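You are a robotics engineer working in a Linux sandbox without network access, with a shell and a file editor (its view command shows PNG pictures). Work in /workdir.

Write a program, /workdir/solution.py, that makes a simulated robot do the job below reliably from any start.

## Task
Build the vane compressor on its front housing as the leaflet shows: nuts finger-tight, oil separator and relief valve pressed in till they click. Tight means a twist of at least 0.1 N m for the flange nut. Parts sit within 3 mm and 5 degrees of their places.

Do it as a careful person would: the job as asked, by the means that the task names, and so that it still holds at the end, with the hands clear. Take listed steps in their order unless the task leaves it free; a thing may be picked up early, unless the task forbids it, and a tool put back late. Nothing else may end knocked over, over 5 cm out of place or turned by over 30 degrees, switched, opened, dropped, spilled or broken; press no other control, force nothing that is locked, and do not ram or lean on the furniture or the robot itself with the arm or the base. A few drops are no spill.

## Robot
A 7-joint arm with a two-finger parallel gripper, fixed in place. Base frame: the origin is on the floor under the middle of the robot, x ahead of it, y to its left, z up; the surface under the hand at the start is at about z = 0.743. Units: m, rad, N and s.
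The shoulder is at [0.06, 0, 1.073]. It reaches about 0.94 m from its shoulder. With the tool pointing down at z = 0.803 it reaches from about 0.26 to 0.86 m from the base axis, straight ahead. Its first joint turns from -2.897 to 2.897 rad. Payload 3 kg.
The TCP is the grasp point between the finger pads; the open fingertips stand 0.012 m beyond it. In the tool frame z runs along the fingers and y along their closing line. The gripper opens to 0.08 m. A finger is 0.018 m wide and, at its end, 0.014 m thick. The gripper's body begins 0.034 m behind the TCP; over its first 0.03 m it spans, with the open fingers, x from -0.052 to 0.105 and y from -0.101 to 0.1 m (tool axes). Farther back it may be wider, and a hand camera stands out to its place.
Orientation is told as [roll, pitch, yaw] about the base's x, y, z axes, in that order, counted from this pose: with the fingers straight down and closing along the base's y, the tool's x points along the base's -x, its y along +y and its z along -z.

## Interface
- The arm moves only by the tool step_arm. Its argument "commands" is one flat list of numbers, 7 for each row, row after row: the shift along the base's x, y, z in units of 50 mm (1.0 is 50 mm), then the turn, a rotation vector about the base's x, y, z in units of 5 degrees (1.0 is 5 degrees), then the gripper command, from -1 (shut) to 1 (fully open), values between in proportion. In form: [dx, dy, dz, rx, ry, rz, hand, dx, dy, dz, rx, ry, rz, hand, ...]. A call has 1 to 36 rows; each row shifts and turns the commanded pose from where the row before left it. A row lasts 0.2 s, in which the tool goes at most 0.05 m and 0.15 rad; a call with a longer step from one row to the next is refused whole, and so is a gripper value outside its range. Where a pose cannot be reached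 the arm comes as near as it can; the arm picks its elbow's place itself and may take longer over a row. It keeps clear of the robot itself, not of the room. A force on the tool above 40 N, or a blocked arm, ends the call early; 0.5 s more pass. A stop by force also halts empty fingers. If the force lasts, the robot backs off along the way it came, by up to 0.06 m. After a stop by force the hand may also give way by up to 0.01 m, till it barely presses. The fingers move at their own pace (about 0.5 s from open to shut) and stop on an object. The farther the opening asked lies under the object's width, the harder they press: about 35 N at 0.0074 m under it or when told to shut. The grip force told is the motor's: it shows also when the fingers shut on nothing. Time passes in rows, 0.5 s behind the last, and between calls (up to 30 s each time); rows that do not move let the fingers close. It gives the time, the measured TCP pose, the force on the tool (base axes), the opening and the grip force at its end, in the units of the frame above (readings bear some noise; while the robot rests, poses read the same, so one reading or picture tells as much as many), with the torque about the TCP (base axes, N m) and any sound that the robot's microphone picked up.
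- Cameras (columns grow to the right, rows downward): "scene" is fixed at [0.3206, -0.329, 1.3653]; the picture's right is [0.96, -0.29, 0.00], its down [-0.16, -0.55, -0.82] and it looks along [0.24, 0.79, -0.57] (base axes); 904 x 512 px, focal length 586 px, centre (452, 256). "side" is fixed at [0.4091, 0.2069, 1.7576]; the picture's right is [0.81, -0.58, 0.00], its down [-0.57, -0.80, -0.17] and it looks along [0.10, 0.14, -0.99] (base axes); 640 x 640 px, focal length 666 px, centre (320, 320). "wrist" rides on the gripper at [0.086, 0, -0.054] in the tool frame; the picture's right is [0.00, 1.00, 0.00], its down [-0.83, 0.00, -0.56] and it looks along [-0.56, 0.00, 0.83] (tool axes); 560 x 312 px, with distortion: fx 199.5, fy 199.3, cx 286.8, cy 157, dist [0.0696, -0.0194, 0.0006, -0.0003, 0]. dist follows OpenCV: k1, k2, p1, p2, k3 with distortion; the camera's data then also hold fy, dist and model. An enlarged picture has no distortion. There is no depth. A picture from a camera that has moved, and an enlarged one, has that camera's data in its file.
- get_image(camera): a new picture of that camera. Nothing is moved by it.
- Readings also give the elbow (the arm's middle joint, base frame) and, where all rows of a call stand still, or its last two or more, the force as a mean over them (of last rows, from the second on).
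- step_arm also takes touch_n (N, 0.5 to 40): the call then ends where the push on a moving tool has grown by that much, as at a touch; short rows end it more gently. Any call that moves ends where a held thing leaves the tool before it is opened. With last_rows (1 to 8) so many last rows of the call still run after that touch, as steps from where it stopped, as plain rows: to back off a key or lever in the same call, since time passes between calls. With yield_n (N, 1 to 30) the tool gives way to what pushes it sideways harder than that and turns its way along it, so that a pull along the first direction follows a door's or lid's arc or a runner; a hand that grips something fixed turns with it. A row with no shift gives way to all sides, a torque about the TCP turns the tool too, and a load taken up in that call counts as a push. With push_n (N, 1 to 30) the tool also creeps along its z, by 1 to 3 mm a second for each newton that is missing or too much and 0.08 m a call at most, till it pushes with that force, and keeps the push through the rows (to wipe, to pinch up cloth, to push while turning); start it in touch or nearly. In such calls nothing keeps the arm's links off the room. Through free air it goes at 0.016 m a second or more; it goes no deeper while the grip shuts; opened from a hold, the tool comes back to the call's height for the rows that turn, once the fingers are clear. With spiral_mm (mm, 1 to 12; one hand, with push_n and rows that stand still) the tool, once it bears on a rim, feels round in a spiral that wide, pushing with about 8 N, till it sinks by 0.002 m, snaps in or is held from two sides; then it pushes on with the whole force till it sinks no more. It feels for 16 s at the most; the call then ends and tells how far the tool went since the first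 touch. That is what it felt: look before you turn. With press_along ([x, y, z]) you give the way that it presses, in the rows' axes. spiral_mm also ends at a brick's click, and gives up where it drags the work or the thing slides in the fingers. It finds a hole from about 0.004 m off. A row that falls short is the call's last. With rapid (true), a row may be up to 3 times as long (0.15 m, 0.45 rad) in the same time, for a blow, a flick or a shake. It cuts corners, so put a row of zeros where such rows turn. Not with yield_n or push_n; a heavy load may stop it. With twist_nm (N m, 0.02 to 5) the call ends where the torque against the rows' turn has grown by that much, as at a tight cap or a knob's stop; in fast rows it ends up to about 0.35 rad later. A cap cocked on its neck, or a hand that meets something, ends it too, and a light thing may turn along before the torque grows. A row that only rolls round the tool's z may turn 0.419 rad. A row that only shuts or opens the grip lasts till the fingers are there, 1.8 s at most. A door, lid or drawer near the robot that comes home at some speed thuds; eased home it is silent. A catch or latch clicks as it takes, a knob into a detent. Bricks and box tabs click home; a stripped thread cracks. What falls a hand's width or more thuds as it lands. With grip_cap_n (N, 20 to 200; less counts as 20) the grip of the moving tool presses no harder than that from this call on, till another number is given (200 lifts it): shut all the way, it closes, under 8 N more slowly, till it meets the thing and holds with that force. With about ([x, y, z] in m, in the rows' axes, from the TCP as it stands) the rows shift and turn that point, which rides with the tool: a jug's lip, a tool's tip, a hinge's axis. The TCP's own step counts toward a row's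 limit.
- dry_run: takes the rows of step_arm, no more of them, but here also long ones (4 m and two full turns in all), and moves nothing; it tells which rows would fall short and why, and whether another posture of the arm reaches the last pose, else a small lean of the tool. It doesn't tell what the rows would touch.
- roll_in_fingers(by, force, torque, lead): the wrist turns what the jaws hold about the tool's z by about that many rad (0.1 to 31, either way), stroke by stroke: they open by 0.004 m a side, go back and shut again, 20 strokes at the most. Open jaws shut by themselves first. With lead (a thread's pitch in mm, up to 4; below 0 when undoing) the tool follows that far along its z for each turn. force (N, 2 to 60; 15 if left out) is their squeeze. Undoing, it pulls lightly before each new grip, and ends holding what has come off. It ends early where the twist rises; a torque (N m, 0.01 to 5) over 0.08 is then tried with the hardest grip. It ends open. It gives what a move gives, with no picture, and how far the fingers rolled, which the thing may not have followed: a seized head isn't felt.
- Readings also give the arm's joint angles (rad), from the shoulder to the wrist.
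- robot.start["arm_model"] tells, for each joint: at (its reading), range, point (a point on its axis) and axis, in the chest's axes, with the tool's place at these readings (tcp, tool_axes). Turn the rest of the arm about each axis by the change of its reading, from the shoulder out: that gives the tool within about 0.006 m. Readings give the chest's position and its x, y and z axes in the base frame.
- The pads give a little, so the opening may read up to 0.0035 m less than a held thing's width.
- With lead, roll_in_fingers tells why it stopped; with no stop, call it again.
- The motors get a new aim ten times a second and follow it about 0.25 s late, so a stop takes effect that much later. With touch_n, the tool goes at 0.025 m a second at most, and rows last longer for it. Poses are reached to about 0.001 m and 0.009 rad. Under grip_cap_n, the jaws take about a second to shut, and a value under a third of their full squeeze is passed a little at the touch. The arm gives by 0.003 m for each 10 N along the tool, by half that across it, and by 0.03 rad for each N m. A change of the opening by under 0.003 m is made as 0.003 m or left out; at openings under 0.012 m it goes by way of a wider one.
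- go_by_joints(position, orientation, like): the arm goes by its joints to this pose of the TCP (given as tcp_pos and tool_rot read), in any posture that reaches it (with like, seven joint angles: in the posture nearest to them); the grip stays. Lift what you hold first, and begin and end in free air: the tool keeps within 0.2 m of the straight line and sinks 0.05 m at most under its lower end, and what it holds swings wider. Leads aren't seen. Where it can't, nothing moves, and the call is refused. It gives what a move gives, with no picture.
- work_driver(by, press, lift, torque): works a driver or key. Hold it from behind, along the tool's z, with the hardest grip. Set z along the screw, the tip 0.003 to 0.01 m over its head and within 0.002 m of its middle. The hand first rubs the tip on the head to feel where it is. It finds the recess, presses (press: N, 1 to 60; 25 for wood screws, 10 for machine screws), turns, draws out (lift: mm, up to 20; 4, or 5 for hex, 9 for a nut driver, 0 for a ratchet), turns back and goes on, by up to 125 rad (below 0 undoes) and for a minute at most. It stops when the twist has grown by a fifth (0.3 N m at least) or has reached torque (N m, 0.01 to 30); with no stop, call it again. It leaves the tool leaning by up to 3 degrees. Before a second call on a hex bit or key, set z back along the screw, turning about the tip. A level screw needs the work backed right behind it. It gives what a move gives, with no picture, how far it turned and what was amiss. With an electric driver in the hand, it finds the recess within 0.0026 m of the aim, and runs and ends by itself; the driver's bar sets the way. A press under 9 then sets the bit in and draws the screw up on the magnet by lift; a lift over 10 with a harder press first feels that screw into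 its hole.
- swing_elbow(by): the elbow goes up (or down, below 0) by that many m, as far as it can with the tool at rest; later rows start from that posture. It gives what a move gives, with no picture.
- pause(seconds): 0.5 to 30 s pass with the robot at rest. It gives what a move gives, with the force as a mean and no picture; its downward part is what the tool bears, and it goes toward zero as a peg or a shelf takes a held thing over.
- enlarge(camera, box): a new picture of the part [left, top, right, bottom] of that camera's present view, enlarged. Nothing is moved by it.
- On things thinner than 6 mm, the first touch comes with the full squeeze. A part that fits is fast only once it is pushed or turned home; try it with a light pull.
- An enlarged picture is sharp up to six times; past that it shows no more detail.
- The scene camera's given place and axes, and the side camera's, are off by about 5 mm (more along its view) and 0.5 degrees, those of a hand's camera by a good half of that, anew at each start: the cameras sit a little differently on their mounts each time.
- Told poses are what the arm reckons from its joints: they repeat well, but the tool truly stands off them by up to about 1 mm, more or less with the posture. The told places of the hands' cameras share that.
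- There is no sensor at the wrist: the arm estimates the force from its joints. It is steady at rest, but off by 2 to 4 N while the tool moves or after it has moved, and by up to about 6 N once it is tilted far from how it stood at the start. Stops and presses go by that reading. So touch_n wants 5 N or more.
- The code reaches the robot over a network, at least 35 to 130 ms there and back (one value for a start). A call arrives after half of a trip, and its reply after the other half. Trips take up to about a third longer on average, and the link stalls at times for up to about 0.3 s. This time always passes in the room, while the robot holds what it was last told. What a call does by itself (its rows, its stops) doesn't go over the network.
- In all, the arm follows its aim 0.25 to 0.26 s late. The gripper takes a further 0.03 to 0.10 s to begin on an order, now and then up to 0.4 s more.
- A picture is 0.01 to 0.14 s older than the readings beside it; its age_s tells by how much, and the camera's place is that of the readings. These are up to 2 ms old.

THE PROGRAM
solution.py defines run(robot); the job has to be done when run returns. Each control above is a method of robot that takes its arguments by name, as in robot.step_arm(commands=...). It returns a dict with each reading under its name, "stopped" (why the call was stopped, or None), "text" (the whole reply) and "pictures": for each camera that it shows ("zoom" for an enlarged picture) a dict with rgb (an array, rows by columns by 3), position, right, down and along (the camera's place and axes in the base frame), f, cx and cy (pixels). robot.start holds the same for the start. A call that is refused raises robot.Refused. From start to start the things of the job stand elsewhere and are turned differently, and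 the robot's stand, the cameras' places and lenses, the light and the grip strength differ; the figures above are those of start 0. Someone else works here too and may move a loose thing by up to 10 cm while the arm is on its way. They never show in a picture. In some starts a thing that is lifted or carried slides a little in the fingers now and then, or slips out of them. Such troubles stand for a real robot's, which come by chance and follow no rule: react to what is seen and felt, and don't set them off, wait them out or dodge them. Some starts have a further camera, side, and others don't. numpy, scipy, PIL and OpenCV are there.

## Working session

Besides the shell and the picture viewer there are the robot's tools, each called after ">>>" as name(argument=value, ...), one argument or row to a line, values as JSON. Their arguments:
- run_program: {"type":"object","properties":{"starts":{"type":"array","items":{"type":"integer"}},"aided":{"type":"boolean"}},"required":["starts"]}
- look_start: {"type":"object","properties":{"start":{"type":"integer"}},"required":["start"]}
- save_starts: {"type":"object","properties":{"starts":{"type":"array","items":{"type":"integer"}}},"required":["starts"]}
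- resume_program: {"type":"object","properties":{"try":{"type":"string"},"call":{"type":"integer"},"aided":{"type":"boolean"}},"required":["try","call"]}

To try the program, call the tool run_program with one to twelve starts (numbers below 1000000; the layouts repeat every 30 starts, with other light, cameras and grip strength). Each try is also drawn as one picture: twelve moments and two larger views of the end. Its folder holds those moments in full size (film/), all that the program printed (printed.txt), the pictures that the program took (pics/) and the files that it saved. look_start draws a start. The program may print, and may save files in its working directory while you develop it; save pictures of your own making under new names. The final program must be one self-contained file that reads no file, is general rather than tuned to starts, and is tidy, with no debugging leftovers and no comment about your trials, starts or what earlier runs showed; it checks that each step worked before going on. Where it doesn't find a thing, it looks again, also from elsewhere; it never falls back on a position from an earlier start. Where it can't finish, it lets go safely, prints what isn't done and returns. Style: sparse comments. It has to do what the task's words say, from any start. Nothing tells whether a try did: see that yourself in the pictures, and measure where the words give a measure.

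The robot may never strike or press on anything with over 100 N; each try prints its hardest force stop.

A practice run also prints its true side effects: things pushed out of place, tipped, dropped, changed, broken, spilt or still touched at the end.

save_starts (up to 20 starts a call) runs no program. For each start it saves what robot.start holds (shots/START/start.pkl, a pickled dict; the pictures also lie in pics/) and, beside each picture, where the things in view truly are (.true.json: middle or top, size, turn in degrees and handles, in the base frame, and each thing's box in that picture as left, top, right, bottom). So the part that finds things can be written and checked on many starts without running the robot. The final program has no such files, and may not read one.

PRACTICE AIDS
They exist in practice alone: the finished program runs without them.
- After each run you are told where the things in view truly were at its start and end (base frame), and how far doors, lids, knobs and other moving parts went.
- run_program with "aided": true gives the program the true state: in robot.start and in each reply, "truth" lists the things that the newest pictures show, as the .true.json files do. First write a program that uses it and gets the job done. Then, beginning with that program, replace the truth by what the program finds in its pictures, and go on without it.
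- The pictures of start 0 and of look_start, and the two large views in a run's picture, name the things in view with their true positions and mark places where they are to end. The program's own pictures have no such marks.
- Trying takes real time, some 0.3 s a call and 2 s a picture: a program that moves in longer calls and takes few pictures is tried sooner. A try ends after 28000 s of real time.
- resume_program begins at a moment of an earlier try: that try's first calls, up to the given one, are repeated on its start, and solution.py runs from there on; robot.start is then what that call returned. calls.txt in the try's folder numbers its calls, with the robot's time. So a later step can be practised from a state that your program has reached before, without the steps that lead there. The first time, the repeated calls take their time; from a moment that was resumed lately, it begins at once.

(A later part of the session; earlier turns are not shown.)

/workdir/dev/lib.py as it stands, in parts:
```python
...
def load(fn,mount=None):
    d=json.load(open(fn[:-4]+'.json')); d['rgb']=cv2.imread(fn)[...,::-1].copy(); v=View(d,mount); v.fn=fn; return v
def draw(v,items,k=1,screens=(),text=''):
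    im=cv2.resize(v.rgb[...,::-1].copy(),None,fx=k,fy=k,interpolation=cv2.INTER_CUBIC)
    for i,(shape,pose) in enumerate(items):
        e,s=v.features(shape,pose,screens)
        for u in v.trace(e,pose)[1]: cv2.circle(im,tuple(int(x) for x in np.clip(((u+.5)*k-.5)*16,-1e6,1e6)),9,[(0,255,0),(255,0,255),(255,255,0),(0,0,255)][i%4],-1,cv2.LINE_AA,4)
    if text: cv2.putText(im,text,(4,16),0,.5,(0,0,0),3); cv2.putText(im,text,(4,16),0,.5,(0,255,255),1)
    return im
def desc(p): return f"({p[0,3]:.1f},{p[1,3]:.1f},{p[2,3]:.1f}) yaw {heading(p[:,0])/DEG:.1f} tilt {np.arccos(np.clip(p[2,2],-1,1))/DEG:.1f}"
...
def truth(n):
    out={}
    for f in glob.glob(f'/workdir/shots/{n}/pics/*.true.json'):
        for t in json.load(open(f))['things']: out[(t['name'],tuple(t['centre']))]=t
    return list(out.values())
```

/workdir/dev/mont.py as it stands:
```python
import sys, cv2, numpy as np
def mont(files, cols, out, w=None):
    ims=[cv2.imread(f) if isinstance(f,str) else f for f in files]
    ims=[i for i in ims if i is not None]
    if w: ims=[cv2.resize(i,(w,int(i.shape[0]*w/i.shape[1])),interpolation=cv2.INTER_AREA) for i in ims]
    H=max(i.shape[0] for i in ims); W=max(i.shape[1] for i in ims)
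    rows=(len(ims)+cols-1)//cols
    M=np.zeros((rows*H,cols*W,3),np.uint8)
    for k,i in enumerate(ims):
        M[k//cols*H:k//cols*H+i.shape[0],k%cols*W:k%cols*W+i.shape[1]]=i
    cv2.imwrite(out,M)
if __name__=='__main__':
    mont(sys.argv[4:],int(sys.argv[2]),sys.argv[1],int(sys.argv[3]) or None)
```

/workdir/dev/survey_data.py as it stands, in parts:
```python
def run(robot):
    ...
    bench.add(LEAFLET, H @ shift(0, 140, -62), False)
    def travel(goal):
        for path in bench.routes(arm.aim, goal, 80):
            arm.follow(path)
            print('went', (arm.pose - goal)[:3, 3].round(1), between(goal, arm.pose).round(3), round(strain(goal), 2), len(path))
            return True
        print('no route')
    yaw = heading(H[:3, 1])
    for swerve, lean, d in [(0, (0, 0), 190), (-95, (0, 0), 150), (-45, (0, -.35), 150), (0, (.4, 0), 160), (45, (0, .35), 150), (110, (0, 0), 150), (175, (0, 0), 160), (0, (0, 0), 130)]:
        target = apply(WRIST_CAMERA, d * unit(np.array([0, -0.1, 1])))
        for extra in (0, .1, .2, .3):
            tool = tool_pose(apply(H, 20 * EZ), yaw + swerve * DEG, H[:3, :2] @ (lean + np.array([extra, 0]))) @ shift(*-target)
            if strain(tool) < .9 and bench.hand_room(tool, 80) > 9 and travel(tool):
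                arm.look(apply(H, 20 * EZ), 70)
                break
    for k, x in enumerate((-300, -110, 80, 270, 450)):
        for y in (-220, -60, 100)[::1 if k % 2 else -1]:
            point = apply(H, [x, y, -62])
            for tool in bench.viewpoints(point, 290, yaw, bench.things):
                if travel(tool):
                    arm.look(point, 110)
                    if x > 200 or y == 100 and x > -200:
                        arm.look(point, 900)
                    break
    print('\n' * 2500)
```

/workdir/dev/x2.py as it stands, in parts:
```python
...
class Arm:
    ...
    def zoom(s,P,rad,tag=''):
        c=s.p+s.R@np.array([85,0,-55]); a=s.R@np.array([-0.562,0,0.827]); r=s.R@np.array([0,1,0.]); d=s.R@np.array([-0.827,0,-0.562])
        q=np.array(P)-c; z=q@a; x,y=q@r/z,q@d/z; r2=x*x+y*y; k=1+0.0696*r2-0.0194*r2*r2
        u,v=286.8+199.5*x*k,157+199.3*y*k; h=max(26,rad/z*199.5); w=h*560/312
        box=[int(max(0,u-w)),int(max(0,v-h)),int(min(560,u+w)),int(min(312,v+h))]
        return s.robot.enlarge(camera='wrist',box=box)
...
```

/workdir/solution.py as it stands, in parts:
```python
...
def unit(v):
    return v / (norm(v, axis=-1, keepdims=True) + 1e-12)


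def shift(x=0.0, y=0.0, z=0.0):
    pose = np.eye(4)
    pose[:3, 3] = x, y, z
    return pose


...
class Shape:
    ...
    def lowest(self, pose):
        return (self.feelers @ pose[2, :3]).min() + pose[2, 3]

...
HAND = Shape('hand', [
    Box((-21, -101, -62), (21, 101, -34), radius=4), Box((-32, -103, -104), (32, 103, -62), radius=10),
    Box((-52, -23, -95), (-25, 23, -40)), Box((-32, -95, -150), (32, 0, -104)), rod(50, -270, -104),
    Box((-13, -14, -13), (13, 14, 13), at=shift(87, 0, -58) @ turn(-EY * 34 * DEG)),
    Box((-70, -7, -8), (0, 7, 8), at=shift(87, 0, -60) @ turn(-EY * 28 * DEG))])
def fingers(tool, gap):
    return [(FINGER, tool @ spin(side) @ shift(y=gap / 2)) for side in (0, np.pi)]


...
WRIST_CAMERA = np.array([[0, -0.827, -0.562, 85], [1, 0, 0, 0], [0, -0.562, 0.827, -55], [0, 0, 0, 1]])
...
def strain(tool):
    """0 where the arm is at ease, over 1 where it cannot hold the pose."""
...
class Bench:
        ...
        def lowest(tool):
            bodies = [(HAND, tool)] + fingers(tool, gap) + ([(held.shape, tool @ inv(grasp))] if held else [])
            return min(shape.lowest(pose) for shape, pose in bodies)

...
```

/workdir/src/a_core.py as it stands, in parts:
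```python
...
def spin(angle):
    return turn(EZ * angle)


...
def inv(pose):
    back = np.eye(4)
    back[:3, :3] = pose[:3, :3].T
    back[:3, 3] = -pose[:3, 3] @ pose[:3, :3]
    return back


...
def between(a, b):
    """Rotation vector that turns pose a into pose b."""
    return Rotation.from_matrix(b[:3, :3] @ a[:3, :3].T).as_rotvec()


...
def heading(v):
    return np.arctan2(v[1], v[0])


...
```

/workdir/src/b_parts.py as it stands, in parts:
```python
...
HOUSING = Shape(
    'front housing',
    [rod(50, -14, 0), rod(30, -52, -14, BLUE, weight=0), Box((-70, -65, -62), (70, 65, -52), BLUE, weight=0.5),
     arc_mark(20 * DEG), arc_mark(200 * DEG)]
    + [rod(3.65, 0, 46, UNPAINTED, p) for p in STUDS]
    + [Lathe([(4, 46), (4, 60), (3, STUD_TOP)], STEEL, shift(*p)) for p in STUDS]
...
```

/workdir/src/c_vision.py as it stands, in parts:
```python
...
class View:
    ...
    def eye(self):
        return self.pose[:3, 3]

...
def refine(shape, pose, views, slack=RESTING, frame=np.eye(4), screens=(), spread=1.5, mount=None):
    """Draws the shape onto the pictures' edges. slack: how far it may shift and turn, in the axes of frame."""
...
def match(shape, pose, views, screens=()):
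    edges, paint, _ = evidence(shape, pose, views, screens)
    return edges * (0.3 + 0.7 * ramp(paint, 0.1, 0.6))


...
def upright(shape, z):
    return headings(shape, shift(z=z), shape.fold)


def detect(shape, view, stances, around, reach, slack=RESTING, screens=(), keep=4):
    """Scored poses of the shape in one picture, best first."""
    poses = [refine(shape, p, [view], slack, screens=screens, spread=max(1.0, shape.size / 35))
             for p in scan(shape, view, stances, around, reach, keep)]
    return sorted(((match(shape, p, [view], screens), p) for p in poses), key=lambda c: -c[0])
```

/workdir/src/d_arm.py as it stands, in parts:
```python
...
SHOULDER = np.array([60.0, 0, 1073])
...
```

View /tmp/m.png

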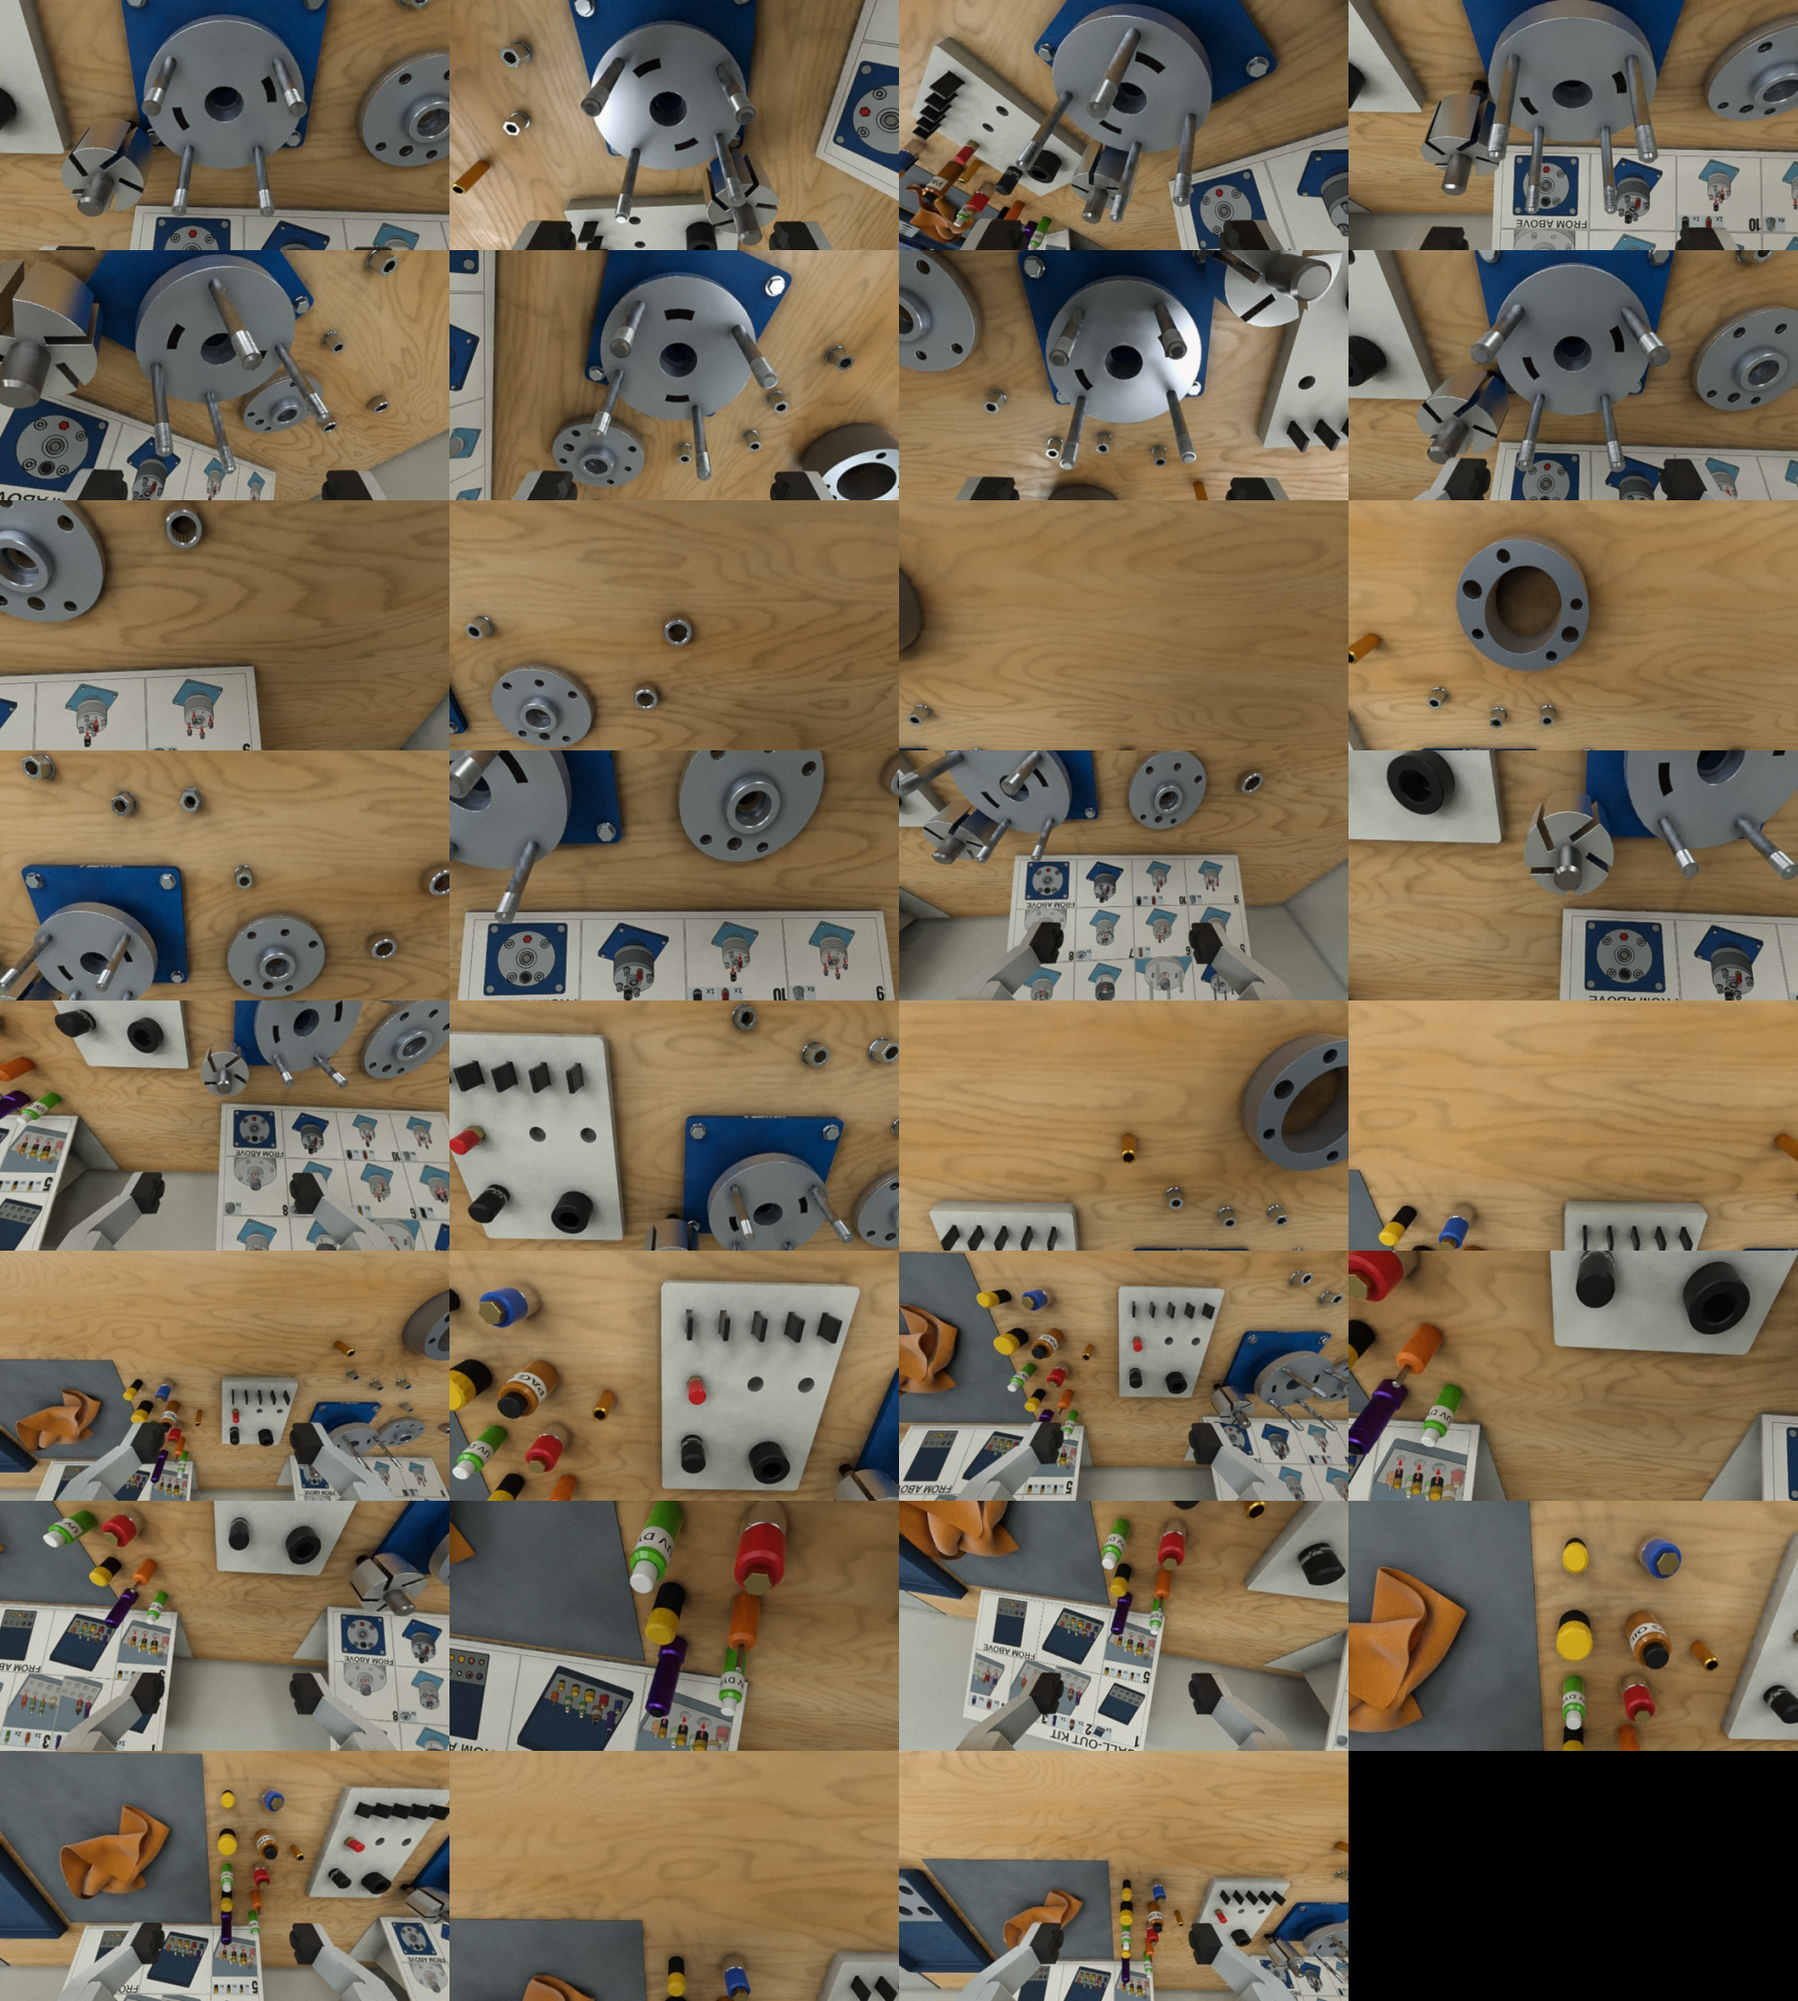

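```bash
cd /workdir && python3 - <<'EOF'
s=open('dev/survey_data.py').read()
s=s.replace("""            if strain(tool) < .9 and""","""            while min(s.lowest(p) for s, p in fingers(tool, 80) + [(HAND, tool)]) < bench.table + 135:
                tool = tool @ shift(*-5 * unit(target - WRIST_CAMERA[:3, 3]))
            if strain(tool) < .9 and""")
s=s.replace("(175, (0, 0), 160), (0, (0, 0), 130)]","(175, (0, 0), 150)]").replace("(-220, -60, 100)","(-240, -80, 70)")
open('dev/survey_data.py','w').write(s)
EOF
cat src/*.py dev/survey_data.py > solution.py
```

```text
(no output)
```

>>> run_program(
  starts=[1,2,5,8,9,10,11,12],
  aided=true,
)

```text
start 1: the program ran to its end; ended at 73 s after 50 calls; force stops 0; side effects: none; picture: runs/014_start1/film.png
truly, at the start (base frame, m): needle bearing middle [0.83, 0.036, 0.757], turned 88.0 degrees; needle bearing middle [0.543, 0.042, 0.757], turned -103.0 degrees; oval cylinder middle [0.603, 0.139, 0.77], turned 85.0 degrees; slotted rotor middle [0.365, -0.196, 0.802], turned 38.0 degrees; vane middle [0.487, -0.318, 0.774], turned -12.0 degrees; vane middle [0.481, -0.343, 0.774], turned -12.0 degrees; vane middle [0.476, -0.369, 0.774], turned -12.0 degrees; vane middle [0.47, -0.394, 0.774], turned -12.0 degrees; vane middle [0.465, -0.419, 0.774], turned -12.0 degrees; valve sleeve middle [0.561, -0.489, 0.769], turned -2.0 degrees; valve sleeve middle [0.588, 0.012, 0.769], turned 16.0 degrees; end plate middle [0.729, -0.027, 0.763], turned -106.0 degrees; flange nut middle [0.584, -0.058, 0.759], turned -146.0 degrees; flange nut middle [0.492, -0.098, 0.759], turned -97.0 degrees; flange nut middle [0.471, -0.152, 0.759], turned -126.0 degrees; flange nut middle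 [0.478, -0.2, 0.759], turned -64.0 degrees
truly, at the end (base frame, m): needle bearing middle [0.83, 0.036, 0.757], turned 88.0 degrees; needle bearing middle [0.543, 0.042, 0.757], turned -103.0 degrees; oval cylinder middle [0.603, 0.139, 0.77], turned 85.0 degrees; slotted rotor middle [0.365, -0.196, 0.802], turned 38.0 degrees; vane middle [0.487, -0.318, 0.774], turned -12.0 degrees; vane middle [0.481, -0.343, 0.774], turned -12.0 degrees; vane middle [0.476, -0.369, 0.774], turned -12.0 degrees; vane middle [0.47, -0.394, 0.774], turned -12.0 degrees; vane middle [0.465, -0.419, 0.774], turned -12.0 degrees; valve sleeve middle [0.561, -0.489, 0.769], turned -2.0 degrees; valve sleeve middle [0.588, 0.012, 0.769], turned 16.0 degrees; end plate middle [0.729, -0.027, 0.763], turned -106.0 degrees; flange nut middle [0.584, -0.058, 0.759], turned -146.0 degrees; flange nut middle [0.492, -0.098, 0.759], turned -97.0 degrees; flange nut middle [0.471, -0.152, 0.759], turned -126.0 degrees; flange nut middle [0.478, -0.2, 0.759], turned -64.0 degrees

start 2: the program ran to its end; ended at 74 s after 50 calls; force stops 0; side effects: none; picture: runs/014_start2/film.png
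truly, at the start (base frame, m): needle bearing middle [0.884, 0.278, 0.738], turned 59.0 degrees; needle bearing middle [0.821, 0.216, 0.738], turned 18.0 degrees; oval cylinder middle [0.47, 0.019, 0.75], turned -65.0 degrees; slotted rotor middle [0.521, -0.122, 0.782], turned 171.0 degrees; vane middle [0.628, -0.187, 0.755], turned 3.0 degrees; vane middle [0.629, -0.213, 0.755], turned 3.0 degrees; vane middle [0.63, -0.239, 0.755], turned 3.0 degrees; vane middle [0.632, -0.265, 0.755], turned 3.0 degrees; vane middle [0.633, -0.291, 0.755], turned 3.0 degrees; valve sleeve middle [0.707, -0.356, 0.75], turned 127.0 degrees; valve sleeve middle [0.516, -0.238, 0.75], turned -52.0 degrees; end plate middle [0.74, 0.164, 0.743], turned -175.0 degrees; flange nut middle [0.562, 0.094, 0.739], turned -106.0 degrees; flange nut middle [0.567, 0.03, 0.739], turned -79.0 degrees; flange nut middle [0.597, -0.016, 0.739], turned -58.0 degrees; flange nut middle [0.592, -0.11, 0.739], turned -110.0 degrees
truly, at the end (base frame, m): needle bearing middle [0.884, 0.278, 0.738], turned 59.0 degrees; needle bearing middle [0.821, 0.216, 0.738], turned 18.0 degrees; oval cylinder middle [0.47, 0.019, 0.75], turned -65.0 degrees; slotted rotor middle [0.521, -0.122, 0.782], turned 171.0 degrees; vane middle [0.628, -0.187, 0.755], turned 3.0 degrees; vane middle [0.629, -0.213, 0.755], turned 3.0 degrees; vane middle [0.63, -0.239, 0.755], turned 3.0 degrees; vane middle [0.632, -0.265, 0.755], turned 3.0 degrees; vane middle [0.633, -0.291, 0.755], turned 3.0 degrees; valve sleeve middle [0.707, -0.356, 0.75], turned 127.0 degrees; valve sleeve middle [0.516, -0.238, 0.75], turned -52.0 degrees; end plate middle [0.74, 0.164, 0.743], turned -175.0 degrees; flange nut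 middle [0.562, 0.094, 0.739], turned -106.0 degrees; flange nut middle [0.567, 0.03, 0.739], turned -79.0 degrees; flange nut middle [0.597, -0.016, 0.739], turned -58.0 degrees; flange nut middle [0.592, -0.11, 0.739], turned -110.0 degrees

start 5: the program ran to its end; ended at 72 s after 50 calls; force stops 0; side effects: none; picture: runs/014_start5/film.png
truly, at the start (base frame, m): needle bearing middle [0.497, 0.199, 0.742], turned 159.0 degrees; needle bearing middle [0.853, 0.316, 0.742], turned 166.0 degrees; oval cylinder middle [0.752, 0.393, 0.754], turned 15.0 degrees; slotted rotor middle [0.719, 0.098, 0.786], turned -34.0 degrees; vane middle [0.629, 0.044, 0.759], turned 12.0 degrees; vane middle [0.634, 0.019, 0.759], turned 12.0 degrees; vane middle [0.639, -0.007, 0.759], turned 12.0 degrees; vane middle [0.644, -0.032, 0.759], turned 12.0 degrees; vane middle [0.649, -0.058, 0.759], turned 12.0 degrees; valve sleeve middle [0.882, 0.23, 0.754], turned 95.0 degrees; valve sleeve middle [0.883, 0.073, 0.754], turned 72.0 degrees; end plate middle [0.567, 0.562, 0.747], turned 72.0 degrees; flange nut middle [0.605, 0.313, 0.743], turned -126.0 degrees; flange nut middle [0.591, 0.183, 0.743], turned 79.0 degrees; flange nut middle [0.64, 0.225, 0.743], turned -75.0 degrees; flange nut middle [0.615, 0.114, 0.743], turned -83.0 degrees
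truly, at the end (base frame, m): needle bearing middle [0.497, 0.199, 0.742], turned 159.0 degrees; needle bearing middle [0.853, 0.316, 0.742], turned 166.0 degrees; oval cylinder middle [0.752, 0.393, 0.754], turned 15.0 degrees; slotted rotor middle [0.719, 0.098, 0.786], turned -34.0 degrees; vane middle [0.629, 0.044, 0.759], turned 12.0 degrees; vane middle [0.634, 0.019, 0.759], turned 12.0 degrees; vane middle [0.639, -0.007, 0.759], turned 12.0 degrees; vane middle [0.644, -0.032, 0.759], turned 12.0 degrees; vane middle [0.649, -0.058, 0.759], turned 12.0 degrees; valve sleeve middle [0.882, 0.23, 0.754], turned 95.0 degrees; valve sleeve middle [0.883, 0.073, 0.754], turned 72.0 degrees; end plate middle [0.567, 0.562, 0.747], turned 72.0 degrees; flange nut middle [0.605, 0.313, 0.743], turned -126.0 degrees; flange nut middle [0.591, 0.183, 0.743], turned 79.0 degrees; flange nut middle [0.64, 0.225, 0.743], turned -75.0 degrees; flange nut middle [0.615, 0.114, 0.743], turned -83.0 degrees

start 8: the program ran to its end; ended at 69 s after 50 calls; force stops 0; side effects: none; picture: runs/014_start8/film.png
truly, at the start (base frame, m): needle bearing middle [0.307, 0.645, 0.748], turned 162.0 degrees; needle bearing middle [0.374, 0.699, 0.748], turned -51.0 degrees; oval cylinder middle [0.281, 0.451, 0.76], turned 144.0 degrees; slotted rotor middle [0.841, 0.264, 0.792], turned 34.0 degrees; vane middle [0.601, 0.288, 0.765], turned 43.0 degrees; vane middle [0.619, 0.269, 0.765], turned 43.0 degrees; vane middle [0.637, 0.25, 0.765], turned 43.0 degrees; vane middle [0.654, 0.231, 0.765], turned 43.0 degrees; vane middle [0.672, 0.212, 0.765], turned 43.0 degrees; valve sleeve middle [0.681, 0.456, 0.76], turned -170.0 degrees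; valve sleeve middle [0.72, 0.132, 0.76], turned -176.0 degrees; end plate middle [0.428, 0.578, 0.753], turned 120.0 degrees; flange nut middle [0.406, 0.445, 0.749], turned -46.0 degrees; flange nut middle [0.422, 0.374, 0.749], turned -50.0 degrees; flange nut middle [0.492, 0.343, 0.749], turned 81.0 degrees; flange nut middle [0.434, 0.321, 0.749], turned -14.0 degrees
truly, at the end (base frame, m): needle bearing middle [0.307, 0.645, 0.748], turned 162.0 degrees; needle bearing middle [0.374, 0.699, 0.748], turned -51.0 degrees; oval cylinder middle [0.281, 0.451, 0.76], turned 144.0 degrees; slotted rotor middle [0.841, 0.264, 0.792], turned 34.0 degrees; vane middle [0.601, 0.288, 0.765], turned 43.0 degrees; vane middle [0.619, 0.269, 0.765], turned 43.0 degrees; vane middle [0.637, 0.25, 0.765], turned 43.0 degrees; vane middle [0.654, 0.231, 0.765], turned 43.0 degrees; vane middle [0.672, 0.212, 0.765], turned 43.0 degrees; valve sleeve middle [0.681, 0.456, 0.76], turned -170.0 degrees; valve sleeve middle [0.72, 0.132, 0.76], turned -176.0 degrees; end plate middle [0.428, 0.578, 0.753], turned 120.0 degrees; flange nut middle [0.406, 0.445, 0.749], turned -46.0 degrees; flange nut middle [0.422, 0.374, 0.749], turned -50.0 degrees; flange nut middle [0.492, 0.343, 0.749], turned 81.0 degrees; flange nut middle [0.434, 0.321, 0.749], turned -14.0 degrees

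start 9: the program ran to its end; ended at 74 s after 50 calls; force stops 0; side effects: none; picture: runs/014_start9/film.png
truly, at the start (base frame, m): needle bearing middle [0.419, 0.677, 0.744], turned 134.0 degrees; needle bearing middle [0.558, 0.678, 0.744], turned 43.0 degrees; oval cylinder middle [0.407, 0.385, 0.756], turned 64.0 degrees; slotted rotor middle [0.597, 0.517, 0.788], turned 70.0 degrees; vane middle [0.561, 0.404, 0.761], turned 44.0 degrees; vane middle [0.579, 0.386, 0.761], turned 44.0 degrees; vane middle [0.597, 0.367, 0.761], turned 44.0 degrees; vane middle [0.615, 0.348, 0.761], turned 44.0 degrees; vane middle [0.633, 0.329, 0.761], turned 44.0 degrees; valve sleeve middle [0.612, 0.22, 0.756], turned 145.0 degrees; valve sleeve middle [0.684, 0.565, 0.756], turned 6.0 degrees; end plate middle [0.413, 0.803, 0.749], turned 158.0 degrees; flange nut middle [0.403, 0.578, 0.745], turned -61.0 degrees; flange nut middle [0.411, 0.511, 0.745], turned -61.0 degrees; flange nut middle [0.469, 0.486, 0.745], turned -38.0 degrees; flange nut middle [0.506, 0.455, 0.745], turned 13.0 degrees
truly, at the end (base frame, m): needle bearing middle [0.419, 0.677, 0.744], turned 134.0 degrees; needle bearing middle [0.558, 0.678, 0.744], turned 43.0 degrees; oval cylinder middle [0.407, 0.385, 0.756], turned 64.0 degrees; slotted rotor middle [0.597, 0.517, 0.788], turned 70.0 degrees; vane middle [0.561, 0.404, 0.761], turned 44.0 degrees; vane middle [0.579, 0.386, 0.761], turned 44.0 degrees; vane middle [0.597, 0.367, 0.761], turned 44.0 degrees; vane middle [0.615, 0.348, 0.761], turned 44.0 degrees; vane middle [0.633, 0.329, 0.761], turned 44.0 degrees; valve sleeve middle [0.612, 0.22, 0.756], turned 145.0 degrees; valve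 sleeve middle [0.684, 0.565, 0.756], turned 6.0 degrees; end plate middle [0.413, 0.803, 0.749], turned 158.0 degrees; flange nut middle [0.403, 0.578, 0.745], turned -61.0 degrees; flange nut middle [0.411, 0.511, 0.745], turned -61.0 degrees; flange nut middle [0.469, 0.486, 0.745], turned -38.0 degrees; flange nut middle [0.506, 0.455, 0.745], turned 13.0 degrees

start 10: the program ran to its end; ended at 76 s after 50 calls; force stops 0; side effects: none; picture: runs/014_start10/film.png
truly, at the start (base frame, m): needle bearing middle [0.628, 0.024, 0.744], turned -87.0 degrees; needle bearing middle [0.808, 0.131, 0.744], turned -136.0 degrees; oval cylinder middle [0.66, 0.165, 0.756], turned 59.0 degrees; slotted rotor middle [0.344, -0.315, 0.788], turned 93.0 degrees; vane middle [0.555, -0.251, 0.761], turned -9.0 degrees; vane middle [0.551, -0.276, 0.761], turned -9.0 degrees; vane middle [0.547, -0.302, 0.761], turned -9.0 degrees; vane middle [0.542, -0.328, 0.761], turned -9.0 degrees; vane middle [0.538, -0.353, 0.761], turned -9.0 degrees; valve sleeve middle [0.548, -0.449, 0.756], turned 43.0 degrees; valve sleeve middle [0.42, -0.322, 0.756], turned 42.0 degrees; end plate middle [0.724, 0.008, 0.749], turned -112.0 degrees; flange nut middle [0.64, 0.065, 0.745], turned 164.0 degrees; flange nut middle [0.513, -0.021, 0.745], turned -115.0 degrees; flange nut middle [0.56, -0.006, 0.745], turned -116.0 degrees; flange nut middle [0.469, -0.137, 0.745], turned -111.0 degrees
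truly, at the end (base frame, m): needle bearing middle [0.628, 0.024, 0.744], turned -87.0 degrees; needle bearing middle [0.808, 0.131, 0.744], turned -136.0 degrees; oval cylinder middle [0.66, 0.165, 0.756], turned 59.0 degrees; slotted rotor middle [0.344, -0.315, 0.788], turned 93.0 degrees; vane middle [0.555, -0.251, 0.761], turned -9.0 degrees; vane middle [0.551, -0.276, 0.761], turned -9.0 degrees; vane middle [0.547, -0.302, 0.761], turned -9.0 degrees; vane middle [0.542, -0.328, 0.761], turned -9.0 degrees; vane middle [0.538, -0.353, 0.761], turned -9.0 degrees; valve sleeve middle [0.548, -0.449, 0.756], turned 43.0 degrees; valve sleeve middle [0.42, -0.322, 0.756], turned 42.0 degrees; end plate middle [0.724, 0.008, 0.749], turned -112.0 degrees; flange nut middle [0.64, 0.065, 0.745], turned 164.0 degrees; flange nut middle [0.513, -0.021, 0.745], turned -115.0 degrees; flange nut middle [0.56, -0.006, 0.745], turned -116.0 degrees; flange nut middle [0.469, -0.137, 0.745], turned -111.0 degrees

start 11: the program ran to its end; ended at 73 s after 50 calls; force stops 0; side effects: none; picture: runs/014_start11/film.png
truly, at the start (base frame, m): needle bearing middle [0.649, 0.583, 0.746], turned 111.0 degrees; needle bearing middle [0.497, 0.456, 0.746], turned -112.0 degrees; oval cylinder middle [0.386, 0.454, 0.758], turned -72.0 degrees; slotted rotor middle [0.712, 0.475, 0.79], turned 158.0 degrees; vane middle [0.622, 0.235, 0.763], turned 29.0 degrees; vane middle [0.635, 0.212, 0.763], turned 29.0 degrees; vane middle [0.648, 0.19, 0.763], turned 29.0 degrees; vane middle [0.66, 0.167, 0.763], turned 29.0 degrees; vane middle [0.673, 0.144, 0.763], turned 29.0 degrees; valve sleeve middle [0.603, 0.043, 0.758], turned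 -154.0 degrees; valve sleeve middle [0.866, 0.16, 0.758], turned -28.0 degrees; end plate middle [0.555, 0.542, 0.751], turned -56.0 degrees; flange nut middle [0.494, 0.404, 0.747], turned -57.0 degrees; flange nut middle [0.527, 0.338, 0.747], turned -28.0 degrees; flange nut middle [0.476, 0.366, 0.747], turned -143.0 degrees; flange nut middle [0.551, 0.252, 0.747], turned -29.0 degrees
truly, at the end (base frame, m): needle bearing middle [0.649, 0.583, 0.746], turned 111.0 degrees; needle bearing middle [0.497, 0.456, 0.746], turned -112.0 degrees; oval cylinder middle [0.386, 0.454, 0.758], turned -72.0 degrees; slotted rotor middle [0.712, 0.475, 0.79], turned 158.0 degrees; vane middle [0.622, 0.235, 0.763], turned 29.0 degrees; vane middle [0.635, 0.212, 0.763], turned 29.0 degrees; vane middle [0.648, 0.19, 0.763], turned 29.0 degrees; vane middle [0.66, 0.167, 0.763], turned 29.0 degrees; vane middle [0.673, 0.144, 0.763], turned 29.0 degrees; valve sleeve middle [0.603, 0.043, 0.758], turned -154.0 degrees; valve sleeve middle [0.866, 0.16, 0.758], turned -28.0 degrees; end plate middle [0.555, 0.542, 0.751], turned -56.0 degrees; flange nut middle [0.494, 0.404, 0.747], turned -57.0 degrees; flange nut middle [0.527, 0.338, 0.747], turned -28.0 degrees; flange nut middle [0.476, 0.366, 0.747], turned -143.0 degrees; flange nut middle [0.551, 0.252, 0.747], turned -29.0 degrees

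start 12: the program ran to its end; ended at 76 s after 50 calls; force stops 0; side effects: none; picture: runs/014_start12/film.png
truly, at the start (base frame, m): needle bearing middle [0.457, 0.376, 0.74], turned -12.0 degrees; needle bearing middle [0.575, 0.662, 0.74], turned 179.0 degrees; oval cylinder middle [0.266, 0.688, 0.753], turned 34.0 degrees; slotted rotor middle [0.529, 0.284, 0.785], turned -10.0 degrees; vane middle [0.631, 0.412, 0.757], turned 66.0 degrees; vane middle [0.655, 0.401, 0.757], turned 66.0 degrees; vane middle [0.678, 0.391, 0.757], turned 66.0 degrees; vane middle [0.702, 0.38, 0.757], turned 66.0 degrees; vane middle [0.726, 0.37, 0.757], turned 66.0 degrees; valve sleeve middle [0.42, 0.458, 0.752], turned -64.0 degrees; valve sleeve middle [0.399, 0.583, 0.752], turned 90.0 degrees; end plate middle [0.426, 0.767, 0.746], turned -45.0 degrees; flange nut middle [0.36, 0.566, 0.742], turned 54.0 degrees; flange nut middle [0.377, 0.676, 0.742], turned -20.0 degrees; flange nut middle [0.502, 0.465, 0.742], turned 16.0 degrees; flange nut middle [0.418, 0.417, 0.742], turned 49.0 degrees
truly, at the end (base frame, m): needle bearing middle [0.457, 0.376, 0.74], turned -12.0 degrees; needle bearing middle [0.575, 0.662, 0.74], turned 179.0 degrees; oval cylinder middle [0.266, 0.688, 0.753], turned 34.0 degrees; slotted rotor middle [0.529, 0.284, 0.785], turned -10.0 degrees; vane middle [0.631, 0.412, 0.757], turned 66.0 degrees; vane middle [0.655, 0.401, 0.757], turned 66.0 degrees; vane middle [0.678, 0.391, 0.757], turned 66.0 degrees; vane middle [0.702, 0.38, 0.757], turned 66.0 degrees; vane middle [0.726, 0.37, 0.757], turned 66.0 degrees; valve sleeve middle [0.42, 0.458, 0.752], turned -64.0 degrees; valve sleeve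 middle [0.399, 0.583, 0.752], turned 90.0 degrees; end plate middle [0.426, 0.767, 0.746], turned -45.0 degrees; flange nut middle [0.36, 0.566, 0.742], turned 54.0 degrees; flange nut middle [0.377, 0.676, 0.742], turned -20.0 degrees; flange nut middle [0.502, 0.465, 0.742], turned 16.0 degrees; flange nut middle [0.418, 0.417, 0.742], turned 49.0 degrees
```

```bash
cd /workdir && cat >> dev/lib.py <<'EOF'
CAM=np.array([[0,-0.8266,-0.5628,84.77],[1,0,0,-.3],[0,-0.5628,0.8266,-55.2],[0,0,0,1]])
def wload(fn,mount,gap=80):
    v=load(fn,mount); v.tool=v.told@inv(CAM); v.screens=fingers(v.tool,gap)+[(HAND,v.tool@shift(z=-3))]; return v
def survey_views(n):
    d=sorted(glob.glob(f'/workdir/runs/01[34]_start{n}'))[-1]; mount=np.eye(4)
    vs=[wload(f,mount) for f in sorted(glob.glob(d+'/pics/*zoom.png'))]
    k=8 if '013' in d else 7
    return load(d+'/pics/000_scene.png'),mount,vs[:k],[v for v in vs[k:] if v.f>260],[v for v in vs[k:] if v.f<=260]
EOF
cat > dev/t4.py <<'EOF'
from lib import *
ims=[];out={}
for n in (0,1,2,3,5,8,9,10,11,12):
    sc,mount,cal,near,wide=survey_views(n); t=time.time()
    H=detect(HOUSING,sc,upright(HOUSING,743+62),SHOULDER,900,slack=np.array([30,30,10,1e-3,1e-3,1]))[0][1]
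    S=np.array([30,30,30,1e-4,1e-4,1])
    for v in cal: v.screens=v.screens[:2]
    d=detect(HOUSING,cal[0],[shift(z=H[2,3]+z)@spin(heading(H[:,0])+a) for z in (-10,-5,0,5,10) for a in (-.05,0,.05)],H[:3,3],40,slack=S)
    H=d[0][1]
    for sp in (4,2,1): H=refine(HOUSING,H,cal,S,spread=sp,mount=mount)
    T=np.mean([t['foot_top_z'][0] for t in truth(n) if t['name']!='vane'])*1e3
    print(n,round(time.time()-t,1),desc(H),'T',round(H[2,3]-62,1),T,'mount',mount[:3,3],between(np.eye(4),mount)*100,np.array([match(HOUSING,H,[v]) for v in cal]))
    print('    per view',np.array([(refine(HOUSING,H,[v],spread=.7)-H)[:2,3] for v in cal]).ravel())
    out[n]=(H,mount)
    if n==1: ims=[draw(v,[(HOUSING,H)]) for v in cal]
pickle.dump(out,open('/tmp/cal.pkl','wb'))
mont(ims,3,'/tmp/m.png')
EOF
python3 dev/t4.py
```

```text
0 6.4 (565.6,385.7,805.3) yaw -57.8 tilt 0.0 T 743.3 743.0 mount [ 1.45 -2.1   3.86] [-0.56 -0.37 -0.32] [0.65 0.61 0.58 0.57 0.6  0.64 0.63 0.66]
    per view [ 0.04  0.14  0.17 -0.17 -0.14 -0.11 -0.18 -0.12 -0.06 -0.16  0.02  0.05  0.09  0.18 -0.04  0.06]
1 6.4 (609.8,-184.8,811.7) yaw -102.1 tilt 0.0 T 749.7 750.0 mount [-1.82 -0.49 -0.33] [-1.06  0.31 -0.25] [0.66 0.67 0.6  0.49 0.57 0.6  0.63]
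    per view [ 0.05  0.03  0.06  0.   -0.07  0.12 -0.67 -0.11  0.19  0.2  -0.18 -0.02  0.07  0.13]
2 1.6 (703.5,-23.1,792.4) yaw -87.8 tilt 0.0 T 730.4 730.0000000000001 mount [ 0.83 -0.42  3.38] [-0.53  0.24  0.08] [0.59 0.61 0.57 0.55 0.55 0.61 0.59]
    per view [ 0.16  0.01 -0.05  0.02  0.06 -0.02 -0.28 -0.09 -0.13  0.02 -0.01 -0.07  0.05  0.07]
3 6.3 (496.3,615.5,809.8) yaw -40.2 tilt 0.0 T 747.8 748.0 mount [ 0.15 -1.02  0.28] [-0.18  0.23 -0.39] [0.59 0.64 0.61 0.56 0.55 0.61 0.65 0.56]
    per view [ 0.19  0.12  0.01 -0.07  0.01  0.07 -0.08 -0.08 -0.09 -0.21 -0.05  0.1   0.08  0.05 -0.06 -0.18]
5 1.9 (736.3,250.1,797.1) yaw -78.0 tilt 0.0 T 735.1 734.0 mount [ 0.67 -3.12  1.46] [-0.34 -0.92  0.96] [0.53 0.57 0.5  0.51 0.47 0.63 0.56]
    per view [ 0.28  0.15 -0.14  0.22 -0.33  0.07  0.1   0.06  0.44  0.31  0.01 -0.02  0.01 -0.13]
8 2.5 (563.6,447.5,803.3) yaw -46.5 tilt 0.0 T 741.3 740.0000000000001 mount [-0.25 -3.13 -2.71] [-0.41  0.22 -0.07] [0.52 0.6  0.5  0.5  0.47 0.58 0.58]
    per view [ 0.26  0.12 -0.05 -0.11  0.26  0.06 -0.27 -0.22 -0.18 -0.39  0.19 -0.06 -0.03  0.13]
9 2.3 (524.7,573.9,798.7) yaw -44.8 tilt 0.0 T 736.7 736.0 mount [ 2.96 -3.77  7.91] [-0.64 -0.38  0.8 ] [0.59 0.63 0.56 0.52 0.51 0.6  0.6 ]
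    per view [ 0.08  0.07 -0.08 -0.03 -0.04  0.01  0.06  0.11  0.01 -0.21  0.08 -0.05 -0.04 -0.02]
10 4.0 (637.4,-121.2,798.6) yaw -104.6 tilt 0.0 T 736.6 736.0 mount [-1.22 -2.63 -1.78] [-0.53 -0.25 -0.09] [0.62 0.58 0.53 0.48 0.53 0.6  0.58]
    per view [ 0.16  0.08  0.04 -0.2  -0.31  0.33 -0.42 -0.13 -0.29 -0.17 -0.07  0.12  0.23  0.06]
11 1.1 (632.0,396.1,800.7) yaw -57.6 tilt 0.0 T 738.7 737.9999999999999 mount [-0.68 -3.85  6.7 ] [-0.64  0.34 -0.7 ] [0.66 0.63 0.54 0.52 0.58 0.61 0.62]
    per view [ 0.02 -0.05 -0.13  0.06  0.37 -0.11 -0.37 -0.12  0.   -0.09  0.04  0.02 -0.01 -0.12]
12 1.0 (525.1,571.0,794.4) yaw -39.8 tilt 0.0 T 732.4 732.9999999999999 mount [ 0.12 -2.06  1.03] [-0.98 -0.18  0.15] [0.66 0.63 0.58 0.56 0.58 0.6  0.58]
    per view [ 0.07 -0.01  0.12 -0.09 -0.06  0.01 -0.12 -0.15 -0.15 -0.04  0.08 -0.01 -0.06  0.12]
```

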